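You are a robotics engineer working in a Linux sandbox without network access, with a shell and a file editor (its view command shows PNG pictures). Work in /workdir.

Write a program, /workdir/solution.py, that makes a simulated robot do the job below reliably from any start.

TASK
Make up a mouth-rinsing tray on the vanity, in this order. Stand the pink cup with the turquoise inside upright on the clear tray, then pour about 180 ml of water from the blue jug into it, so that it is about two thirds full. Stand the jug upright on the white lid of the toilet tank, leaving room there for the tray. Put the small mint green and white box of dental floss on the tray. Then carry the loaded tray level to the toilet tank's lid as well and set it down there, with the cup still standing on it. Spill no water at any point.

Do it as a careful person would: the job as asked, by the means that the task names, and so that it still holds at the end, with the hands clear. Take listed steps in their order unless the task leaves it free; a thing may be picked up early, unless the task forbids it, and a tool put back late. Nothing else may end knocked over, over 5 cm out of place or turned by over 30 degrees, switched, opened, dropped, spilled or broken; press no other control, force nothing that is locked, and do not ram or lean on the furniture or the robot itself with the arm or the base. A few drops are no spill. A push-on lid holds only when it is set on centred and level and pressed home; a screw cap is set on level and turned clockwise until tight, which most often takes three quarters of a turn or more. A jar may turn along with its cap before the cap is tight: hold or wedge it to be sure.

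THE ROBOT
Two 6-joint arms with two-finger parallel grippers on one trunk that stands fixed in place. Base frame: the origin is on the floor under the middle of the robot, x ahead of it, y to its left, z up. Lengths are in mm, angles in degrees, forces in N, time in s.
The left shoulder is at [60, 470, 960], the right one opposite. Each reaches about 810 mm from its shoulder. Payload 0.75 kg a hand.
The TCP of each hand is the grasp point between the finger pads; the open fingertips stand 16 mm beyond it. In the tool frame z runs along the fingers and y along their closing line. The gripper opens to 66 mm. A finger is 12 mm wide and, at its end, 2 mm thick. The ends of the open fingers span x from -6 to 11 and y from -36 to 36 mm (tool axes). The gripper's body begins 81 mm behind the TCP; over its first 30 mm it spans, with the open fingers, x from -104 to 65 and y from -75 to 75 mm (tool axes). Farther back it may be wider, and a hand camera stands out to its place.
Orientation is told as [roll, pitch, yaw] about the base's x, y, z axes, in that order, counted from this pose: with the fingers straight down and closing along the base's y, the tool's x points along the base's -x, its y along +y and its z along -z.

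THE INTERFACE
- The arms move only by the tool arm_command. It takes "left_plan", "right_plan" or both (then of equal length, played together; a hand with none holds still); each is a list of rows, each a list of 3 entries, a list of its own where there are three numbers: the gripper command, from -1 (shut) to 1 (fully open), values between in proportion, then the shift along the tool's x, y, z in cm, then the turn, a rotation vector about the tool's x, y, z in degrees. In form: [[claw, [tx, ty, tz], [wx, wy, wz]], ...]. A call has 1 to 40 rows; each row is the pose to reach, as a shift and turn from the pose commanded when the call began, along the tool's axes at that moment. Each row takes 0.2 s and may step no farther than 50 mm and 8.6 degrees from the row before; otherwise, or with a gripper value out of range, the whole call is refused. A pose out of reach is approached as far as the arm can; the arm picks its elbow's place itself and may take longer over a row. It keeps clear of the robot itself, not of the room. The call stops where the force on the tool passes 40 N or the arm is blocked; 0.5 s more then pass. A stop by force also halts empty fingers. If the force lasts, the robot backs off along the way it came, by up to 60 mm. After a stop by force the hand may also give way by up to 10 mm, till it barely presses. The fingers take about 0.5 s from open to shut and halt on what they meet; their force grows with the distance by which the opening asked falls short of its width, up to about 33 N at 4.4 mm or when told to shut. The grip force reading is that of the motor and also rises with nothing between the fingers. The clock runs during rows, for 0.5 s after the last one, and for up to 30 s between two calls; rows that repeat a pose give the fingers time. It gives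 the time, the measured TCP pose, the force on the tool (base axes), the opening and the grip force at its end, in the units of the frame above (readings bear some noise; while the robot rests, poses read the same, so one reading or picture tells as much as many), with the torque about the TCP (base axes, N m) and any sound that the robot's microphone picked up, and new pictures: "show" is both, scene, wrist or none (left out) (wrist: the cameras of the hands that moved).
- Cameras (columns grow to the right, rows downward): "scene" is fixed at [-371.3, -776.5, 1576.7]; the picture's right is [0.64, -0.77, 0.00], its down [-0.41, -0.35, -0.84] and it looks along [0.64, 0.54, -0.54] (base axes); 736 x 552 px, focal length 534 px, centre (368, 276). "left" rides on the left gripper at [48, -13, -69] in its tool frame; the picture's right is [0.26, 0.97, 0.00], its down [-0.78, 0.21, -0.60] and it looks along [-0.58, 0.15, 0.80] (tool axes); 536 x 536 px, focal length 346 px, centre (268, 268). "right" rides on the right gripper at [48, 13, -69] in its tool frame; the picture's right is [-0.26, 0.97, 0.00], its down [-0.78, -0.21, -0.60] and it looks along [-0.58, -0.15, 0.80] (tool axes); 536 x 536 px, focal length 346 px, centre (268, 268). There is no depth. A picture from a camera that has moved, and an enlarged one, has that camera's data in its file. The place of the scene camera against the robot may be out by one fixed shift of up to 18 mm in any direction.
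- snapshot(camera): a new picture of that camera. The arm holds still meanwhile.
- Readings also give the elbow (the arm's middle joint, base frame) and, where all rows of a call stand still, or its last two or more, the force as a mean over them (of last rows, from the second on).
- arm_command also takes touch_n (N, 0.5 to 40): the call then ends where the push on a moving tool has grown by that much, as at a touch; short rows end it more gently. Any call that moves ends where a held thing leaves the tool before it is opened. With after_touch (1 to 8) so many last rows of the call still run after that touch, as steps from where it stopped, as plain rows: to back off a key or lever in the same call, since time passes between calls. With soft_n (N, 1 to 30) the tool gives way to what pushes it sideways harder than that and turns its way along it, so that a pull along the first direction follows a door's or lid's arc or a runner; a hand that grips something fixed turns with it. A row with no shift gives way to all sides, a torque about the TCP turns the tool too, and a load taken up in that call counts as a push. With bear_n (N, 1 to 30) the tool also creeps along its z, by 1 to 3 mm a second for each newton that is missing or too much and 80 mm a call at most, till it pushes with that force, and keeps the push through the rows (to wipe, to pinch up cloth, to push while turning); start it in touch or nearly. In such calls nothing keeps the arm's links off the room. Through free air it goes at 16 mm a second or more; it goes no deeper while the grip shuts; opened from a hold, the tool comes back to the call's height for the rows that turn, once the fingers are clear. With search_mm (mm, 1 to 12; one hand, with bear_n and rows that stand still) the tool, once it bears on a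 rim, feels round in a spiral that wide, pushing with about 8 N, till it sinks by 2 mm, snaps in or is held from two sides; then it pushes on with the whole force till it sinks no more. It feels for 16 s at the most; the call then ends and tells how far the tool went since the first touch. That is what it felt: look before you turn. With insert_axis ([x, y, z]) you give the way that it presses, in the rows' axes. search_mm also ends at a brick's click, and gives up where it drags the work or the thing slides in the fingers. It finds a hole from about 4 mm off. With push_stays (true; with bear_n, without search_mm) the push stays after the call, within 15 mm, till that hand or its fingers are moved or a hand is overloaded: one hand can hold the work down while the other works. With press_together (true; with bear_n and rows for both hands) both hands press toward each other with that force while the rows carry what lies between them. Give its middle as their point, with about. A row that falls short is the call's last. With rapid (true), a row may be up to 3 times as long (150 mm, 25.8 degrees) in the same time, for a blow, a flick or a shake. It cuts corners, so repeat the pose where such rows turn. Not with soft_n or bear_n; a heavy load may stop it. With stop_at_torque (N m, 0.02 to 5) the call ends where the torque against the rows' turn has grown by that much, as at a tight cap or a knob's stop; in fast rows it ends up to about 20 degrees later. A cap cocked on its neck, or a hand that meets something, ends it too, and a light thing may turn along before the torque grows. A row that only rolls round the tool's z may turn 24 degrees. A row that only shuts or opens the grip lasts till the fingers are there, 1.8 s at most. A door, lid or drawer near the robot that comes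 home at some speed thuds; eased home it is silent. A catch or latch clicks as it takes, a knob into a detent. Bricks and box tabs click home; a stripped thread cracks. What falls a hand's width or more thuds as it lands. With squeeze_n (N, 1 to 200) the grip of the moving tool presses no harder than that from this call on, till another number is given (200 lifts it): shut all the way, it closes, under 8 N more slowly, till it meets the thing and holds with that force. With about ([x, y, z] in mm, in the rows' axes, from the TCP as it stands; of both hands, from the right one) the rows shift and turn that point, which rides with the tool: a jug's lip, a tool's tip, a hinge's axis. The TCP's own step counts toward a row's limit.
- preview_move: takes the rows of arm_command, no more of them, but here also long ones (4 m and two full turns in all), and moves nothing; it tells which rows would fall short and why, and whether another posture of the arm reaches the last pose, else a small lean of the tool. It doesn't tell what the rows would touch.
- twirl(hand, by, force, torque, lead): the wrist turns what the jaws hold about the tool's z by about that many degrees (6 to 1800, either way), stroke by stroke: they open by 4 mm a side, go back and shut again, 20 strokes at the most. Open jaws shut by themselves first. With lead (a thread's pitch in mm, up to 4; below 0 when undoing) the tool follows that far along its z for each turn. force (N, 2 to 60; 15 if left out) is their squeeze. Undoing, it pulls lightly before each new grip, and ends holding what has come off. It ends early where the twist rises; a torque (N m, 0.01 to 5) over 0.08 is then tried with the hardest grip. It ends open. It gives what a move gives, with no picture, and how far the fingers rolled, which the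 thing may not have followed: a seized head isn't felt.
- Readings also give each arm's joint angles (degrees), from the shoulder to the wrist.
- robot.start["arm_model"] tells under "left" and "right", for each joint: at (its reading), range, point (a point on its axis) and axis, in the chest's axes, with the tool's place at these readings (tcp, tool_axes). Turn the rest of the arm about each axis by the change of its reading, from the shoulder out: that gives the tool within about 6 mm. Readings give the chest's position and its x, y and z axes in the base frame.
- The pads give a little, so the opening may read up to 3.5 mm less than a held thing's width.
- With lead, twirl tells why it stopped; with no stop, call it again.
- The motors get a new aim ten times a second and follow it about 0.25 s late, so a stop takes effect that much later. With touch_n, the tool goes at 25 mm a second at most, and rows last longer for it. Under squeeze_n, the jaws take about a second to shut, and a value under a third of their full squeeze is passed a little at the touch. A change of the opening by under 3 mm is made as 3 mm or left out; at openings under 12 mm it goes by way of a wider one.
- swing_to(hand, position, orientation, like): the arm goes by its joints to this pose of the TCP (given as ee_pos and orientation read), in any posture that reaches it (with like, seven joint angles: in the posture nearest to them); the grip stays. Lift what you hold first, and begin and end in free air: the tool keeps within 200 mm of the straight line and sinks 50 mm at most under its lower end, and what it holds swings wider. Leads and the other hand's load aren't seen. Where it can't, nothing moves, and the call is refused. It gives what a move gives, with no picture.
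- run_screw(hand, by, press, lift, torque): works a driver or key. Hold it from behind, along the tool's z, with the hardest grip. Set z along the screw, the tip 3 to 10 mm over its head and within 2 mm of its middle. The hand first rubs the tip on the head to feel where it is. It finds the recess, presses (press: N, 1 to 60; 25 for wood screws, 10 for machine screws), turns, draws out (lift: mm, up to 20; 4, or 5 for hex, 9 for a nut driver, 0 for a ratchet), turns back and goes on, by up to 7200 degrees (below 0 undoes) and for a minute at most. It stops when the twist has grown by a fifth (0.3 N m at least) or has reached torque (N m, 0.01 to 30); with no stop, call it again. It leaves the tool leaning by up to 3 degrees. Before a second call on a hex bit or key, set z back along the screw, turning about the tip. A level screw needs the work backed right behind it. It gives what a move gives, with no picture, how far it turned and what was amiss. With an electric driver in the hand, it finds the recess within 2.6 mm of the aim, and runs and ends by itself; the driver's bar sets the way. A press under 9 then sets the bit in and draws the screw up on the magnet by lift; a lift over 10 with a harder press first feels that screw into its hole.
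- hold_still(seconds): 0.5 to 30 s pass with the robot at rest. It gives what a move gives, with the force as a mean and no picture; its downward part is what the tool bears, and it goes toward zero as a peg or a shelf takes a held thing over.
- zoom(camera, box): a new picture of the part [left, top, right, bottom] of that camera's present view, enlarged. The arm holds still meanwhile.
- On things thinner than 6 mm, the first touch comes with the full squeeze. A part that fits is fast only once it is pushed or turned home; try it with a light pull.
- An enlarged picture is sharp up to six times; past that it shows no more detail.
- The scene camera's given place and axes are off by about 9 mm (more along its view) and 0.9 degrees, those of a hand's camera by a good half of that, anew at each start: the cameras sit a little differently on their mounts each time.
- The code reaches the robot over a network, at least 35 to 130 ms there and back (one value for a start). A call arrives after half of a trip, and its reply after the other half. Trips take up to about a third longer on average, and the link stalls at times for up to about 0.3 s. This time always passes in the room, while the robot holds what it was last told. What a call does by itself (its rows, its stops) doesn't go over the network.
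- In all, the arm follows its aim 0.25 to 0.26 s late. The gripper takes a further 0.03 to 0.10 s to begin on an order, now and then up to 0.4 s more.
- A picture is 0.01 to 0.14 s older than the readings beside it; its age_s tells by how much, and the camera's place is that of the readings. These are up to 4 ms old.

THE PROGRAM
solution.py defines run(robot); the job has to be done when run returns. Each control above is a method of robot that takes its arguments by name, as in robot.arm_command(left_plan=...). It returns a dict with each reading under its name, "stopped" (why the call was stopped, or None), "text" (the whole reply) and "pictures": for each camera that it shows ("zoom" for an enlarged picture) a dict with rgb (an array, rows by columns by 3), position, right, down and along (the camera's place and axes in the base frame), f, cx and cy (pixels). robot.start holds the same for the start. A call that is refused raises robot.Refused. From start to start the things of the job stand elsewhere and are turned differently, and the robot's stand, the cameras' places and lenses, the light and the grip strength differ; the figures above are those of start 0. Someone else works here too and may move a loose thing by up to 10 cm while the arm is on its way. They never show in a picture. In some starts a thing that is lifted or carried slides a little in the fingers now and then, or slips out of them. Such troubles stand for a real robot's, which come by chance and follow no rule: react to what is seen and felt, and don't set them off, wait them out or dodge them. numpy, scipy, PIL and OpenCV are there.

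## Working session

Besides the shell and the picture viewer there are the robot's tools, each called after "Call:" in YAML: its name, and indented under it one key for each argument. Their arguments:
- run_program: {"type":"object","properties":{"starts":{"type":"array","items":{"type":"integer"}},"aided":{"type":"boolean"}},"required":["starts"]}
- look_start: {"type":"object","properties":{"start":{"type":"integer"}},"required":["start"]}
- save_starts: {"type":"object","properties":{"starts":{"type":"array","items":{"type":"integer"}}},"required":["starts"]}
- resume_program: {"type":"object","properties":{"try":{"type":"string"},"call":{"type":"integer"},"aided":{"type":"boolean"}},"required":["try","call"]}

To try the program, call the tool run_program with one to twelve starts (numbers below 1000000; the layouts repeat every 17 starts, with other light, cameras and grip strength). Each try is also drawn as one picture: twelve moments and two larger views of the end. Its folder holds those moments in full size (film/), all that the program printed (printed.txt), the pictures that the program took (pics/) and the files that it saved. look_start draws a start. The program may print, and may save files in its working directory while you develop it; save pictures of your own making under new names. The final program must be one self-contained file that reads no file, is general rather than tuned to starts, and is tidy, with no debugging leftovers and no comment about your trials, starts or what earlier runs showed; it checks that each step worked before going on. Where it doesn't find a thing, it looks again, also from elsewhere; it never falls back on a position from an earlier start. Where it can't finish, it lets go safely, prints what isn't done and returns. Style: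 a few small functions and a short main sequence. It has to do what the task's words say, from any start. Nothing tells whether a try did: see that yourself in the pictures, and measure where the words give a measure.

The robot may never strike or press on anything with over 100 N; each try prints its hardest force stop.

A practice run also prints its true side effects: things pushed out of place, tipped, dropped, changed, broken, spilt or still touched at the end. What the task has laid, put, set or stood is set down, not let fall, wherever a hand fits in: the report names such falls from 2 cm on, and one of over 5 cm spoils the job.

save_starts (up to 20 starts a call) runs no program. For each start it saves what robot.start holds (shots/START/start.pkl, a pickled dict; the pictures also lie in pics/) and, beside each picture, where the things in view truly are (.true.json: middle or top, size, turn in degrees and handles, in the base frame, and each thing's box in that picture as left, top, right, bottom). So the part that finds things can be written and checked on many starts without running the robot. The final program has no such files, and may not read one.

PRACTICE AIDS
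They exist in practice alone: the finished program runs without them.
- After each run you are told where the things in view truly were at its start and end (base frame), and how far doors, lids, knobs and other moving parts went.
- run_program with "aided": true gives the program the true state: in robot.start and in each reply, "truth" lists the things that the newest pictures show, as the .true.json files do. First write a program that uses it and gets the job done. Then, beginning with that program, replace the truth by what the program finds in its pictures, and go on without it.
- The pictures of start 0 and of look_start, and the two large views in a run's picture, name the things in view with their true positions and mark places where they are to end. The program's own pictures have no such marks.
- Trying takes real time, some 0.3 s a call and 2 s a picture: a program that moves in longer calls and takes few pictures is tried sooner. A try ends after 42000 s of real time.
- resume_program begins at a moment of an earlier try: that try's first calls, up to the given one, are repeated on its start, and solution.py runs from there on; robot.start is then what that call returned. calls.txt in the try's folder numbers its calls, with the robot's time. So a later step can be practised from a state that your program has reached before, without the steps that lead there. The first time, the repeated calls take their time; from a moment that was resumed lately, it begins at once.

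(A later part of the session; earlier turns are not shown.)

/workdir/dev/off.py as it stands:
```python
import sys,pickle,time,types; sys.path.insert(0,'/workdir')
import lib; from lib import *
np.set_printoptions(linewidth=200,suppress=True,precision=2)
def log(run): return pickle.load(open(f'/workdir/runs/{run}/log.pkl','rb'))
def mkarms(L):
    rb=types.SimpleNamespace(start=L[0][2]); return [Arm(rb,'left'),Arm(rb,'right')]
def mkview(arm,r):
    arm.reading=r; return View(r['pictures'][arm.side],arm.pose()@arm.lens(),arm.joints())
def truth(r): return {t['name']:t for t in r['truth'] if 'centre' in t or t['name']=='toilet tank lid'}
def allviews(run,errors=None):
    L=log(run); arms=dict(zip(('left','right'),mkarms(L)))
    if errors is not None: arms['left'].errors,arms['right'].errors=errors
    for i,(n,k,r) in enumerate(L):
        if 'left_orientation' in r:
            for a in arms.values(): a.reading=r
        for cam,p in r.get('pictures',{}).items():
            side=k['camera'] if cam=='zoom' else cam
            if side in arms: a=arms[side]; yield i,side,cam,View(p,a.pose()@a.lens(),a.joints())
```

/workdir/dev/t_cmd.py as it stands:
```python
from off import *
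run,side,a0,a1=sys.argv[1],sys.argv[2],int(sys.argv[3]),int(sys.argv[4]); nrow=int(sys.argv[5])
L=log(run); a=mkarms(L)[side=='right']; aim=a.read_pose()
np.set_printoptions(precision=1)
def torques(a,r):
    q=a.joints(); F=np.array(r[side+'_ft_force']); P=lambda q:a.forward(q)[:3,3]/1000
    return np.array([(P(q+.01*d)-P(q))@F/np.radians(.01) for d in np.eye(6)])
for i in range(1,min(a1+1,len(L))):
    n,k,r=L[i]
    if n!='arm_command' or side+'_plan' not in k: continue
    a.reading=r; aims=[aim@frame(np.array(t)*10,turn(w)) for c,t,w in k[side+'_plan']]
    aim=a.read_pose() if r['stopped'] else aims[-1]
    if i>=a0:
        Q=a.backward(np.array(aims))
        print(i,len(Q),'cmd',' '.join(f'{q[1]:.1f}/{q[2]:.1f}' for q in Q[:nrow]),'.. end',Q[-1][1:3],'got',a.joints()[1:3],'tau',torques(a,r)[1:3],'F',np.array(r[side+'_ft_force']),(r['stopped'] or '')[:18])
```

```bash
cd /workdir/dev; for s in 12 15; do echo == $s; grep -v "tray score\|level" ../runs/021_start$s/notes.txt | sed -n '/STEP fill_cup/,/Traceback/p' | cut -c1-150; done; python3 t_cmd.py 021_start12 left 92 101 9; python3 t_tau.py 021_start12:left:94:99
```

```text
== 12
[81 245s] STEP fill_cup real 373s
[89 279s] note jug [580.   23.6 780. ] -178 err [ 9.  -6.4  0. ] yaw 2 tilt 0
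[89 279s] note jug [502.5   2.  780. ] -158 err [-68.5 -28.    0. ] yaw 22 tilt 0
[89 279s] note jug [580.   23.6 780. ] -178 err [ 9.  -6.4  0. ] yaw 2 tilt 0
[89 279s] note jug [502.5   2.  780. ] -158 err [-68.5 -28.    0. ] yaw 22 tilt 0
[89 279s] note jug [580.   23.6 780. ] -178 err [ 9.  -6.4  0. ] yaw 2 tilt 0
[89 279s] note jug [502.5   2.  780. ] -138 err [-68.5 -28.    0. ] yaw 42 tilt 0
[89 279s] note jug [580.   23.6 780. ] -178 err [ 9.  -6.4  0. ] yaw 2 tilt 0
[93 299s] approach jug 30.39783399222344 [-0.7  0.2  0. ]
[97 310s] width 6.2
[99 313s] Trouble: the left arm was stopped: stopped in row 3 (left hand): the force on the tool passed its limit at 40 N (the readings are from after
[99 313s] STEP recover real 468s
[100 315s] Trouble: the left arm was stopped: stopped in row 4 (left hand): the force on the tool passed its limit at 40 N (the readings are from afte
[100 315s] STEP recover real 470s
[101 316s] Trouble: the left arm was stopped: stopped in row 4 (left hand): the force on the tool passed its limit at 40 N (the readings are from afte
[101 316s] Traceback (most recent call last):
== 15
[80 233s] STEP fill_cup real 371s
[88 267s] note jug [573.1  65.  780. ] -94 err [ 4.6 -2.   0. ] yaw 0 tilt 0
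[88 267s] note jug [547.5   7.  780. ] -94 err [-21.  -59.9   0. ] yaw 0 tilt 0
[88 267s] note jug [573.1  65.  780. ] -94 err [ 4.6 -2.   0. ] yaw 0 tilt 0
[88 267s] note jug [547.5   7.  780. ] -94 err [-21.  -59.9   0. ] yaw 0 tilt 0
[88 267s] note jug [573.1  65.  780. ] -94 err [ 4.6 -2.   0. ] yaw 0 tilt 0
[88 267s] note jug [547.5   7.  780. ] -74 err [-21.  -59.9   0. ] yaw 20 tilt 0
[88 267s] note jug [573.1  65.  780. ] -94 err [ 4.6 -2.   0. ] yaw 0 tilt 0
[88 267s] note jug [547.5   7.  780. ] -74 err [-21.  -59.9   0. ] yaw 20 tilt 0
[88 267s] note jug [573.1  65.  780. ] -94 err [ 4.6 -2.   0. ] yaw 0 tilt 0
[88 267s] note jug [547.5   7.  780. ] -114 err [-21.  -59.9   0. ] yaw -20 tilt 0
[88 267s] note jug [573.1  65.  780. ] -94 err [ 4.6 -2.   0. ] yaw 0 tilt 0
[92 286s] approach jug 30.39783399222341 [0.1 0.1 0. ]
[96 294s] width 5.6
[101 305s] lower -6 [ 0.7 -0.5  3.3]
[102 306s] lower -2 [ 1.1 -0.9  6.5]
[103 307s] lower 2 [ 1.5 -0.8  6.2]
[104 309s] lower 6 [ 1.5 -0.6  7.6]
[108 316s] STEP fill_cup real 499s
[116 349s] note jug [548.8   6.  780. ] -114 err [ 4.2 -2.2  0. ] yaw 0 tilt 0
[118 355s] approach jug 30.39783399222341 [-0.1  0.3  0. ]
[122 366s] width 5.6
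[124 370s] Trouble: the right arm was stopped: stopped in row 5 (right hand): the force on the tool passed its limit at 40 N (the readings are from af
[124 370s] STEP recover real 604s
[125 371s] Trouble: the right arm was stopped: stopped in row 3 (right hand): the force on the tool passed its limit at 40 N (the readings are from af
[125 371s] STEP recover real 607s
[126 373s] Trouble: the right arm was stopped: stopped in row 4 (right hand): the force on the tool passed its limit at 40 N (the readings are from af
[126 373s] Traceback (most recent call last):
92 39 cmd -21.8/108.2 -20.9/107.4 -19.5/106.3 -17.6/104.7 -15.8/103.2 -13.9/101.6 -12.0/100.1 -10.2/98.5 -8.3/97.0 .. end [39. 58.] got [38.5 57.7] tau [-2.7 -1.8] F [ 0.4 -0.5  4.3] 
94 5 cmd 39.0/58.0 39.0/58.0 39.0/58.0 39.0/58.0 39.0/58.0 .. end [39. 58.] got [38.7 57.8] tau [-0.6  1.4] F [-6.1  6.4  1.2] 
95 15 cmd 37.7/57.3 37.2/56.7 37.2/55.8 37.2/54.9 37.2/54.0 37.2/53.5 37.2/52.9 37.2/52.7 40.3/53.2 .. end [46.  53.2] got [45.8 53.1] tau [-0.6  2.2] F [-9.9  8.8  2. ] 
96 12 cmd 43.9/52.4 43.5/51.8 43.5/50.9 43.5/50.1 43.5/49.4 43.5/48.9 43.5/48.7 46.7/49.2 47.5/49.2 .. end [50.1 49.2] got [49.9 49.1] tau [-0.9  1.8] F [-9.5  9.1  2.9] 
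97 5 cmd 50.1/49.2 50.1/49.2 50.1/49.2 50.1/49.2 50.1/49.2 .. end [50.1 49.2] got [50. 49.] tau [0.2 2.9] F [-11.4  11.2   1.5] 
98 8 cmd 48.2/48.5 47.6/47.9 47.5/47.0 47.4/46.1 47.3/45.3 47.3/44.6 47.3/44.1 47.3/43.7 .. end [47.3 43.7] got [50.5 43.9] tau [8.5 5.2] F [ -1.6   0.7 -12.9] 
99 25 cmd 45.3/43.9 44.5/43.9 43.7/43.9 47.1/44.8 47.1/45.6 47.1/46.6 47.1/47.7 47.1/48.5 47.1/49.0 .. end [50.2 43.6] got [50.1 43.9] tau [1.7 2.8] F [-7.9  7.1 -1.8] stopped in row 3 (
100 9 cmd 46.2/43.7 45.4/43.7 48.9/44.7 48.9/45.6 48.9/46.5 48.9/47.1 46.9/45.8 45.4/43.6 45.4/42.5 .. end [45.4 42.5] got [50.  44.9] tau [-1.4 -2.3] F [ 6.2 -5.6  1.5] stopped in row 4 (
101 10 cmd 46.1/44.7 45.4/44.7 48.9/45.9 48.9/47.3 48.9/49.2 48.9/50.3 47.0/49.0 45.4/46.9 45.4/43.7 .. end [45.4 42.5] got [49.7 45.4] tau [ 0.6 -0.5] F [ 2.5 -4.4 -1.3] stopped in row 4 (
021_start12
94 q [38.7 57.8 59.3] lag [-0.3 -0.2  0.2] tau [-0.8  1.3  1.4] G 8.17 sum 7.4 wrist 533 |F| 9 
95 q [45.8 53.1 57.4] lag [-0.2 -0.1  0.5] tau [-0.2  2.6  2.7] G 8.60 sum 8.4 wrist 553 |F| 13 
96 q [49.9 49.1 56.6] lag [-0.2 -0.1  0.5] tau [-0.5  2.2  2.6] G 8.83 sum 8.3 wrist 564 |F| 13 
97 q [50.  49.  56.6] lag [-0.1 -0.2  0.5] tau [0.5 3.2 3.1] G 8.84 sum 9.3 wrist 565 |F| 16 
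98 q [50.5 43.9 62.1] lag [3.2 0.2 0.4] tau [8.2 5.  1. ] G 8.88 sum 17.1 wrist 569 |F| 13 
99 q [50.1 43.9 63.2] lag [ -0.1   0.3 -20.6] tau [2.2 3.3 2.6] G 8.86 sum 11.1 wrist 568 |F| 11 STOP
```

```bash
cd /workdir/dev; python3 t_cmd.py 021_start15 right 116 126 9; python3 t_tau.py 021_start15:right:117:124 021_start15:left:92:108 021_start13:right:94:106 021_start7:right:93:104; grep -h "refit\|width\|approach" ../runs/021_start{7,13}/notes.txt | cut -c1-170
```

```text
117 24 cmd 42.9/57.6 41.6/57.0 41.2/56.5 40.8/55.8 40.3/55.1 39.8/54.3 39.3/53.6 38.8/52.9 38.4/52.2 .. end [38.9 58.1] got [38.5 57.2] tau [-4.9 -4.1] F [3.1 4.4 7.8] 
119 5 cmd 38.9/58.1 38.9/58.1 38.9/58.1 38.9/58.1 38.9/58.1 .. end [38.9 58.1] got [38.4 57.8] tau [-4.3 -3.8] F [3.5 4.  6.9] 
120 16 cmd 37.2/58.0 36.9/57.3 36.9/56.3 36.9/55.3 36.9/54.3 36.9/53.5 36.9/52.8 36.9/52.6 40.0/53.1 .. end [46.2 53.1] got [45.8 52.8] tau [-2.7 -1.5] F [-0.7 -0.2  4.2] 
121 12 cmd 44.3/52.0 44.0/51.3 44.0/50.4 44.0/49.6 44.0/48.9 44.0/48.3 44.0/48.0 47.2/48.5 48.1/48.5 .. end [50.8 48.5] got [50.5 47.6] tau [-2.7 -1.3] F [-1.5 -0.6  4.2] 
122 5 cmd 50.8/48.5 50.8/48.5 50.8/48.5 50.8/48.5 50.8/48.5 .. end [50.8 48.5] got [50.8 47.4] tau [0.5 3.4] F [-12.8 -12.6   1.2] 
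123 8 cmd 48.9/47.8 48.3/47.2 48.1/46.3 48.0/45.4 48.0/44.6 48.0/43.9 47.9/43.3 47.9/43.0 .. end [47.9 43. ] got [51.  42.9] tau [8.3 6.6] F [ -8.1  -6.7 -11.8] 
124 40 cmd 47.0/43.2 47.2/43.2 46.8/43.1 47.2/43.2 47.1/43.2 46.8/43.1 47.1/43.2 47.1/43.2 46.8/43.1 .. end [46.8 43.1] got [50.8 42.9] tau [-1.4 -2.2] F [6.  5.5 1.5] stopped in row 5 (
125 8 cmd 47.4/42.9 46.8/42.6 46.0/42.2 45.9/42.0 45.9/42.0 45.9/41.9 45.9/41.8 47.3/42.0 .. end [47.3 42. ] got [50.9 43.4] tau [-0.  -0.1] F [ 0.5 -0.1  0. ] stopped in row 3 (
126 13 cmd 47.0/43.5 46.3/43.5 45.6/43.5 46.4/43.7 47.7/44.0 48.4/44.1 45.2/43.3 45.2/42.8 45.2/42.3 .. end [49.5 42.3] got [50.8 44.6] tau [0.6 0.6] F [-0.5 -1.6 -0.8] stopped in row 4 (
021_start15
117 q [38.5 57.2 57.2] lag [-0.4 -0.9  0.5] tau [-4.6 -3.8 -1.3] G 8.20 sum 3.6 wrist 532 |F| 9 
119 q [38.4 57.8 56.6] lag [-0.5 -0.3 -0. ] tau [-4.  -3.4 -1.2] G 8.19 sum 4.2 wrist 532 |F| 9 
120 q [45.8 52.8 55. ] lag [-0.4 -0.4  0.4] tau [-2.3 -1.1  0.1] G 8.63 sum 6.3 wrist 554 |F| 4 
121 q [50.5 47.6 55. ] lag [-0.3 -0.9  0.7] tau [-2.3 -0.9  0.2] G 8.90 sum 6.6 wrist 567 |F| 4 
122 q [50.8 47.4 55.1] lag [ 0.  -1.   0.8] tau [0.5 3.4 3. ] G 8.91 sum 9.4 wrist 567 |F| 18 
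123 q [51.  42.9 60.5] lag [ 3.1 -0.1  0.6] tau [8.1 6.4 2.6] G 8.94 sum 17.1 wrist 570 |F| 16 
124 q [50.8 42.9 61.1] lag [  4.   -0.2 -46.2] tau [-0.9 -1.6 -1.1] G 8.92 sum 8.0 wrist 570 |F| 8 STOP
021_start15
93 q [33.1 66.9 58.8] lag [-0.3  0.1  0.1] tau [-1.1 -0.   0.6] G 7.71 sum 6.6 wrist 510 |F| 4 
94 q [39.2 64.1 55.6] lag [-0.2 -0.3  0.8] tau [1.1 5.5 4.3] G 8.11 sum 9.2 wrist 528 |F| 22 
95 q [42.5 62.4 53.8] lag [-0.3 -0.   0.8] tau [1.3 5.5 4.3] G 8.31 sum 9.7 wrist 537 |F| 22 
96 q [42.5 62.4 53.6] lag [-0.2 -0.   0.6] tau [0.  2.9 2.7] G 8.31 sum 8.3 wrist 537 |F| 13 
97 q [42.7 57.8 58.6] lag [2.7 0.4 0.3] tau [7.8 5.6 1.6] G 8.37 sum 16.2 wrist 542 |F| 14 
98 q [46.4 50.1 57.2] lag [-0.   0.4  0.6] tau [1.5 2.8 2.3] G 8.68 sum 10.2 wrist 557 |F| 10 
99 q [46.3 51.1 56. ] lag [0.8 0.3 0.3] tau [-0.4 -2.6 -2. ] G 8.67 sum 8.3 wrist 556 |F| 14 
100 q [46.3 52.  54.6] lag [ 1.  -0.8  1.1] tau [0.8 0.4 0.2] G 8.67 sum 9.5 wrist 555 |F| 2 
101 q [46.3 53.5 52.9] lag [ 0.8 -1.   1.2] tau [-1.1 -1.8 -0.9] G 8.66 sum 7.6 wrist 554 |F| 7 
102 q [46.3 53.9 52.2] lag [ 0.6 -1.1  1.2] tau [-0.9 -0.6  0.1] G 8.66 sum 7.7 wrist 554 |F| 3 
103 q [46.6 54.1 51.8] lag [ 0.7 -1.3  1.4] tau [0.2 0.8 0.9] G 8.67 sum 8.9 wrist 554 |F| 3 
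104 q [46.6 54.7 51.1] lag [ 0.5 -1.   1.2] tau [-1.6 -1.6 -0.5] G 8.67 sum 7.1 wrist 553 |F| 5 
105 q [46.6 54.7 51.5] lag [1.  0.  0.4] tau [4.2 5.4 3. ] G 8.66 sum 12.9 wrist 553 |F| 17 
106 q [46.6 54.6 51.5] lag [ 1.  -0.   0.4] tau [2.2 2.3 1.3] G 8.66 sum 10.8 wrist 553 |F| 5 
107 q [35.5 63.1 53.9] lag [ 2.1 -0.4 -0.1] tau [ 0.  -5.7 -4.9] G 7.97 sum 8.0 wrist 520 |F| 26 
108 q [35.4 63.2 54. ] lag [ 1.9 -0.3  0.1] tau [ 0.  -4.9 -4.2] G 7.96 sum 8.0 wrist 519 |F| 23 
021_start13
94 q [44.5 54.8 53.1] lag [-0.4  0.1  0.3] tau [-0.9  1.7  2.1] G 8.56 sum 7.6 wrist 549 |F| 12 
95 q [48.7 50.4 52.6] lag [-0.4 -0.5  0.5] tau [-3.8 -2.7 -0.8] G 8.81 sum 5.0 wrist 561 |F| 7 
96 q [48.7 50.5 52.5] lag [-0.4 -0.4  0.4] tau [-3.  -1.1  0.2] G 8.81 sum 5.8 wrist 561 |F| 6 
97 q [48.6 45.8 58.2] lag [2.3 0.4 0.5] tau [6.8 5.7 2.5] G 8.83 sum 15.6 wrist 564 |F| 14 
98 q [ 48.6  44.9 104.2] lag [ 2.7 -0.6 -0.2] tau [ 0.4 -4.8 -5.9] G 8.27 sum 8.7 wrist 564 |F| 29 
99 q [34.5 45.4 94. ] lag [ 3.  -0.2  0.4] tau [ 1.9 -4.1 -5.7] G 7.60 sum 9.5 wrist 515 |F| 31 
100 q [26.5 46.5 78.4] lag [ 2.5  0.9 -0.4] tau [ 3.6 -1.5 -3.6] G 7.15 sum 10.7 wrist 474 |F| 20 
101 q [18.5 93.4 41.4] lag [ 2.8 -0.5  0.6] tau [ 3.2 -3.5 -2.8] G 6.35 sum 9.5 wrist 431 |F| 23 
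104 q [17.8 94.6 40.5] lag [ 2.7 -0.4  0.7] tau [ 3.5 -3.1 -2.7] G 6.28 sum 9.8 wrist 426 |F| 22 
106 q [26.7 77.5 69.9] lag [-0.3  0.8 -0.2] tau [2.5 6.4 3.8] G 7.00 sum 9.5 wrist 479 |F| 22 
021_start7
93 q [48.5 51.6 53. ] lag [-0.2 -0.3  0.6] tau [0.2 3.4 3.3] G 8.78 sum 9.0 wrist 560 |F| 17 
94 q [48.5 47.6 57.5] lag [ 2.5  1.2 -0.4] tau [8.8 6.5 2.2] G 8.80 sum 17.6 wrist 563 |F| 16 
95 q [ 48.1  45.2 108.6] lag [ 2.5 -0.4  0.2] tau [5.9 4.4 0.7] G 8.20 sum 14.1 wrist 563 |F| 16 
96 q [32.1 45.2 89.9] lag [ 3.1 -0.4  0.9] tau [ 4.8  0.6 -2. ] G 7.47 sum 12.2 wrist 503 |F| 15 
97 q [26.3 45.5 79.9] lag [ 2.5 -0.1  0.3] tau [ 0.4 -5.1 -5.5] G 7.11 sum 7.5 wrist 472 |F| 31 
98 q [23.8 85.6 41.3] lag [2.5 0.  0.5] tau [ 5.7  2.  -0.5] G 6.90 sum 12.6 wrist 459 |F| 13 
101 q [23.7 85.6 41. ] lag [2.4 0.1 0.4] tau [ 3.4 -2.2 -2.1] G 6.90 sum 10.3 wrist 459 |F| 19 
103 q [28.9 75.  61.1] lag [-0.1  0.8 -0.3] tau [3.4 7.5 4.3] G 7.28 sum 10.7 wrist 489 |F| 24 
[52 167s] approach cup 6.960963026248521 [-0.   0.5  0. ]
[56 176s] width 3.8
[89 270s] approach jug 30.39783399222341 [-0.4 -0.2  0. ]
[93 280s] width 6.1
[102 315s] refit jug [100.  99. 100.  99. 100. 100. 100.  99.  99.] tilt 5.5 was 0.2 [11.1 -0.7 -5.1] w 4.8
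[104 319s] refit jug [90. 90. 90. 89. 90. 90. 91. 90. 91.] tilt 25.8 was 27.6 [-1.5  5.6 -0.5] w 4.2
[106 322s] refit jug [95. 97. 96. 96. 96. 96. 96. 95. 97.] tilt 35.6 was 39.9 [-2.3 10.4 -1.1] w 3.8
[108 324s] refit jug [94. 94. 93. 95. 23. 94. 94. 94. 94.] tilt 44.6 was 46.1 [-0.4  3.8 -0.7] w 3.8
[110 326s] refit jug [94. 94. 94. 94. 24. 94. 94. 94. 95.] tilt 46.0 was 46.1 [-0.3  0.4  0.1] w 3.8
[137 401s] approach floss 0.0 [-0.3  1.   0. ]
[141 410s] width 17.3
[175 512s] approach tray 14.106044260566364 [0.  0.2 0. ]
[179 520s] width 2.2
[182 527s] refit cup [96. 97. 95. 97. 55. 96. 98. 96. 97.] tilt 0.8 was 1.0 [0.7 2.6 6.9] w 2.2
[185 530s] refit cup [92. 91. 91. 96. 91. 94. 95. 90. 93.] tilt 0.9 was 0.6 [-0.6 -0.8 -2.6] w 2.2
[52 165s] approach cup 6.960963026248521 [0.4 0.5 0. ]
[57 175s] width 2.0
[92 274s] approach jug 30.39783399222341 [-0.4 -0.3  0. ]
[96 284s] width 5.9
[105 321s] refit jug [98. 98. 98. 98. 98. 20. 98. 98. 99.] tilt 5.2 was 0.2 [14.9  2.9 -9.5] w 3.2
[107 325s] refit jug [98. 97. 99. 97. 36. 97. 97. 97. 97.] tilt 26.7 was 28.0 [-0.9  4.3 -0.2] w 3.0
[109 328s] refit jug [94. 93. 94. 93. 30. 93. 93. 94. 93.] tilt 39.5 was 40.3 [ 0.1  2.3 -0.1] w 3.0
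[111 330s] refit jug [91. 89. 90. 91. 28. 90. 92. 92. 91.] tilt 46.0 was 46.4 [-0.5  0.9 -0.2] w 3.0
[113 331s] refit jug [92. 91. 90. 92. 26. 91. 92. 91. 91.] tilt 46.7 was 46.8 [0.3 0.2 0.2] w 3.0
[142 409s] approach floss 0.0 [-0.2  0.   0. ]
[146 418s] width 17.2
[180 525s] approach tray 14.106044260566364 [ 0.  -0.8  0. ]
[184 533s] width 2.1
[187 540s] refit cup [95. 96. 96. 96. 40. 97. 94. 97. 95.] tilt 0.9 was 1.2 [0.6 2.3 7.6] w 2.1
[190 543s] refit cup [97. 95. 97. 97. 98. 96. 96. 97. 97.] tilt 0.2 was 0.2 [-1.  -1.2 -3. ] w 2.1
```

```bash
cd /workdir && wc -l src/*.py && cat build.sh && cat src/a_geometry.py src/b_arm.py
```

```text
  104 src/a_geometry.py
  192 src/b_arm.py
  215 src/c_sight.py
  187 src/d_find.py
  219 src/e_plan.py
  226 src/f_grip.py
   71 src/g_pour.py
  198 src/h_job.py
 1412 total
#!/bin/bash
cd /workdir; python3 - <<'P'
import glob
open('lib.py','w').write('\n\n'.join(open(f).read().rstrip('\n')+'\n' for f in sorted(glob.glob('src/*.py'))))
P
"""Make up a mouth-rinsing tray: cup on the tray, water in the cup, jug and tray to the toilet tank.

Lengths are in mm, angles in degrees, poses are 4 x 4 matrices. The arms are first calibrated
from their own pictures; from then on every pose is a true pose in the room.
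"""
import itertools
from dataclasses import dataclass, replace

import cv2
import numpy as np
from scipy.ndimage import gaussian_filter1d, map_coordinates
from scipy.optimize import brentq, least_squares
from scipy.spatial.distance import cdist
from scipy.spatial.transform import Rotation

X, Y, Z = np.eye(3)


class Trouble(Exception):
    """A step cannot be finished."""


# ---------------------------------------------------------------- geometry

def unit(v):
    return np.asarray(v, float) / np.linalg.norm(v)


def turn(vector):
    return cv2.Rodrigues(np.radians(np.asarray(vector, float)))[0]


def turn_vector(rotation):
    return np.degrees(Rotation.from_matrix(rotation).as_rotvec())


def frame(place=(0, 0, 0), rotation=np.eye(3)):
    pose = np.eye(4)
    pose[:3, :3], pose[:3, 3] = rotation, place
    return pose


def inverse(pose):
    return frame(-pose[:3, 3] @ pose[:3, :3], pose[:3, :3].T)


def apply(pose, points):
    return np.asarray(points, float) @ pose[:3, :3].T + pose[:3, 3]


def shifted(pose, by):
    return frame(by) @ pose


def raised(pose, by):
    return shifted(pose, by * Z)


def backed(pose, by):
    return pose @ frame([0, 0, -by])


def spun(angle):
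    return frame(rotation=turn(angle * Z))


def heading(angle):
    return np.array([np.cos(np.radians(angle)), np.sin(np.radians(angle)), 0.0])


def bearing(v):
    return np.degrees(np.arctan2(v[1], v[0]))


def wrapped(angle, period=360):
    return (angle + period / 2) % period - period / 2


def axes(z, x):
    """The rotation with this z axis and its x axis as near to x as can be."""
    z = unit(z)
    x = unit(x - z * (x @ z))
    return np.c_[x, np.cross(z, x), z]


def tilt(pose):
    return np.degrees(np.arccos(np.clip(pose[2, 2], -1, 1)))


def apart(a, b):
    """Horizontal distance between two poses."""
    return np.linalg.norm(a[:2, 3] - b[:2, 3])


def upright(pose, height):
    """The pose stood straight, with its origin at a height."""
    return frame([*pose[:2, 3], height]) @ spun(bearing(pose[:, 0]))


def line(a, b, step, swing):
    """Poses after a up to b, no more than step (mm) and swing (degrees) from each other."""
    shift, twist = b[:3, 3] - a[:3, 3], turn_vector(b[:3, :3] @ a[:3, :3].T)
    count = int(max(np.linalg.norm(shift) / step, np.linalg.norm(twist) / swing)) + 1
    return [frame(b[:3, 3] - t * shift, turn(-t * twist) @ b[:3, :3]) for t in np.arange(count)[::-1] / count]
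# ---------------------------------------------------------------- the arms

# The elbow is kept well bent: a straight arm reads its own friction as a great force, and stops.
JOINT_RANGE = np.array([[-170, 170], [-95, 68], [42, 156], [-170, 170], [12, 123], [-170, 170]])
STRETCHED = 58.0
FRICTION = np.array([0.1, 0.15, 0.25, 0.05, 0.1, 0.0])  # how far each joint trails its command
FLANGE = np.array([[0, 0, 1.0], [0, 1, 0], [-1, 0, 0]])
DOWN = np.diag([-1.0, 1, -1])
# Expected size of an arm's errors: joint zeros, place and lean of its foot, place and turn of its camera.
ERROR_SIZE = np.array([1, 1, 1, 2.5, 2.5, 3, 6, 6, 8, 0.4, 0.4, 6, 6, 6, 0.5, 0.5, 0.5])
OPEN = 66.0


class Arm:
    """One arm: its kinematics with their calibrated errors, and its motions."""

    def __init__(self, robot, side):
        self.robot, self.side, self.reading = robot, side, robot.start
        self.sign = 1 if side == "right" else -1
        self.shoulder = np.array([60.0, -470 * self.sign, 960])
        along = unit([-0.5767, -0.1528 * self.sign, 0.8025])
        self.mount = frame([48, 13 * self.sign, -69], axes(along, np.array([-0.256 * self.sign, 0.9667, 0])))
        self.errors = np.zeros(len(ERROR_SIZE))
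        self.aim = self.read_pose()         # the pose last commanded
        self.goal = self.joints()           # the joint angles last asked for
        self.way = np.zeros(6)              # which way each joint last went
        self.sag, self.drag = np.zeros(6), 0.0      # what has been learnt of the joints' give, and the rising shoulder's
        self.opening = OPEN
        self.hold = None                    # what the fingers hold, and how

    def forward(self, q):
        s = self.sign
        upper = turn(s * q[0] * Z) @ turn(q[1] * Y)
        fore = upper @ turn((q[2] - 90) * Y)
        hand = fore @ turn(s * q[3] * X) @ turn(q[4] * Y) @ turn(s * q[5] * X)
        return frame(self.shoulder + upper @ [60, 0, 300] + 300 * fore[:, 0] + 200 * hand[:, 0], hand @ FLANGE)

    def backward(self, pose):
        """Joint angles for a pose or an array of poses; out of reach, the elbow comes out beyond its range."""
        x, y, z = np.moveaxis(pose[..., :3, 3] - 200 * pose[..., :3, 2] - self.shoulder, -1, 0)
        upper, crook = np.hypot(60, 300), np.arctan2(60, 300)
        span = np.clip(np.sqrt(x * x + y * y + z * z), 10, upper + 299.9)
        swing, lift = np.arctan2(y, x), np.arctan2(np.hypot(x, y), z) - crook
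        lift = lift - np.arccos((upper ** 2 + span ** 2 - 300 ** 2) / (2 * upper * span))
        elbow = np.pi + crook - np.arccos((upper ** 2 + 300 ** 2 - span ** 2) / (600 * upper))
        fore = Rotation.from_euler("ZY", np.stack([swing, lift + elbow - np.pi / 2], -1)).as_matrix()
        m = np.swapaxes(fore, -1, -2) @ pose[..., :3, :3] @ FLANGE.T
        q = np.stack([swing, lift, elbow, np.arctan2(m[..., 1, 0], -m[..., 2, 0]),
                      np.arccos(np.clip(m[..., 0, 0], -1, 1)), np.arctan2(m[..., 0, 1], m[..., 0, 2])], -1)
        return np.degrees(q) * [self.sign, 1, 1, self.sign, 1, self.sign]

    def foot(self, errors):
        return frame(self.shoulder + errors[6:9], turn([*errors[9:11], 0])) @ frame(-self.shoulder)

    def lens(self, errors=None):
        """The camera in the tool's frame."""
        errors = self.errors if errors is None else errors
        return frame(self.mount[:3, 3] + errors[11:14], turn(errors[14:]) @ self.mount[:3, :3])

    def pose_at(self, q, errors=None):
        errors = self.errors if errors is None else errors
        return self.foot(errors) @ self.forward(q + errors[:6])

    def joints_for(self, pose):
        return self.backward(inverse(self.foot(self.errors)) @ pose) - self.errors[:6]

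    def leeway(self, pose):
        """By how many degrees the most strained joint is within its range at this pose."""
        q = self.joints_for(pose)
        return np.minimum(q - JOINT_RANGE[:, 0], JOINT_RANGE[:, 1] - q).min(-1)

    def read_pose(self):
        rotation = Rotation.from_euler("xyz", self.reading[self.side + "_orientation"], degrees=True)
        return frame(self.reading[self.side + "_ee_pos"], rotation.as_matrix() @ DOWN)

    def joints(self):
        return self.backward(self.read_pose())

    def pose(self):
        return self.pose_at(self.joints())

    def goal_pose(self):
        return self.pose_at(self.goal)

    def width(self):
        return self.reading[self.side + "_width"]

    def send(self, aims, **options):
        """Play commanded poses as rows, in as many calls as it takes."""
        for first in range(0, len(aims), 40):
            steps = [inverse(self.aim) @ aim for aim in aims[first:first + 40]]
            rows = [[2 * self.opening / OPEN - 1, (s[:3, 3] / 10).tolist(), turn_vector(s[:3, :3]).tolist()]
                    for s in steps]
            self.reading = self.robot.arm_command(**{self.side + "_plan": rows}, **options)
            self.aim = aims[first + len(rows) - 1]
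            if self.reading["stopped"] or "out of reach" in self.reading["text"]:
                self.aim, self.goal = self.read_pose(), self.joints()
                raise Trouble(f"the {self.side} arm was stopped: {self.reading['stopped'] or 'out of reach'}")

    def follow(self, path):
        """Go through a list of joint angles, with sag and friction made up for."""
        aims = [self.aim]
        for q in path:
            self.way = np.clip(self.way + 6 * (q - self.goal), -1, 1)
            if q[2] < STRETCHED:
                self.way[1:3] = self.way[1 + abs(q - self.goal)[1:3].argmax()]
            self.goal = q
            lead = self.sag + FRICTION * self.way
            lead[1] -= (1 - self.way[1]) / 2 * (1.2 + 1.1 * np.sin(np.radians(q[1])) + self.drag)
            aims += line(aims[-1], self.forward(q + lead), 48, 8.4)
        self.send(aims[1:])

    def bent(self, q, shoulder, elbow=0.0, swing=0.0):
        """The pose that a posture comes to as shoulder and elbow bend, while the hand only swings about the upright."""
        rotation = turn(swing * Z) @ self.pose_at(q)[:3, :3]
        wrist = apply(self.pose_at(q + [0, shoulder, elbow, 0, 0, 0]), -200 * Z)
        return frame(wrist + 200 * rotation[:, 2], rotation)

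    def in_turns(self, path):
        """The path with shoulder and elbow taking turns, by a higher way, where a stretched arm draws in or out.

        Moving against each other there, they would read their friction as a force that stops the arm.
        """
        def strained(row):
            return row[1][2] < STRETCHED and np.prod((row[1] - row[0])[1:3]) < -2e-3

        def lifted(q, shoulder):
            return self.joints_for(self.bent(q, shoulder - q[1]))

        def ramp(a, b):
            return np.linspace(a, b, 1 + int(np.ceil(abs(b - a))))[1:]

        rows = []
        for is_strained, pairs in itertools.groupby(zip([self.goal, *path], path), strained):
            starts, ends = zip(*pairs)
            first, last, top = starts[0], ends[-1], min(starts[0][1], ends[-1][1])
            if is_strained:
                ends = ([lifted(first, angle) for angle in ramp(first[1], top)] + [lifted(q, top) for q in ends]
                        + [lifted(last, angle) for angle in ramp(top, last[1])])
            rows += ends
        return rows

    def move(self, *poses, step=25, swing=5):
        """Go along straight lines through the poses, starting and ending gently."""
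        corners = [self.goal_pose(), *poses]
        fine = [p for a, b in zip(corners, corners[1:]) for p in line(a, b, step / 8, swing / 8)]
        self.follow(self.in_turns(self.joints_for(np.array(fine)[eased(len(fine))])))

    def miss(self):
        return self.pose()[:3, 3] - self.goal_pose()[:3, 3]

    def learn(self):
        """Take note of how far the joints, moving freely, have stayed off their goal."""
        miss = self.goal - self.joints()
        if self.way[1] < 0:
            self.drag, miss[1] = np.clip(self.drag - miss[1], -1.5, 3), 0
        self.sag = np.clip(self.sag + 0.9 * miss, -3, 3)

    def settle(self, within=2.0):
        """Take out what the soft joints have left of the way to the goal."""
        for _ in range(5):
            miss = self.goal - self.joints()
            if np.linalg.norm(self.miss()) < within and abs(miss).max() < 0.6 or self.goal[2] < STRETCHED:
                break
            self.learn()
            self.way[:3] = np.where(abs(miss) > 0.12, np.sign(miss), self.way)[:3]
            self.follow([self.goal])

    def relax(self):
        """Stop pushing and lifting: the goal becomes the pose that the arm has got to."""
        self.goal, self.way, self.sag, self.drag = self.joints(), np.zeros(6), np.zeros(6), 0.0
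        self.follow([self.goal])

    def grip(self, opening, squeeze=200):
        """Set the fingers and return the width that they came to."""
        self.opening = opening
        self.send([self.aim] * 5, squeeze_n=squeeze)
        return self.width()

    def look(self):
        picture = self.robot.snapshot(camera=self.side)["pictures"][self.side]
        return View(picture, self.pose() @ self.lens(), self.joints())


def eased(count):
    """Indices into count fine steps, up to eight at a time, with a slow start and end."""
    done, pace, indices = 0, 0, []
    while done < count:
        pace = int(min(pace + 2, 8, max(1, 1.5 * np.sqrt(count - done)), count - done))
        done += pace
        indices.append(done - 1)
    return indices
```

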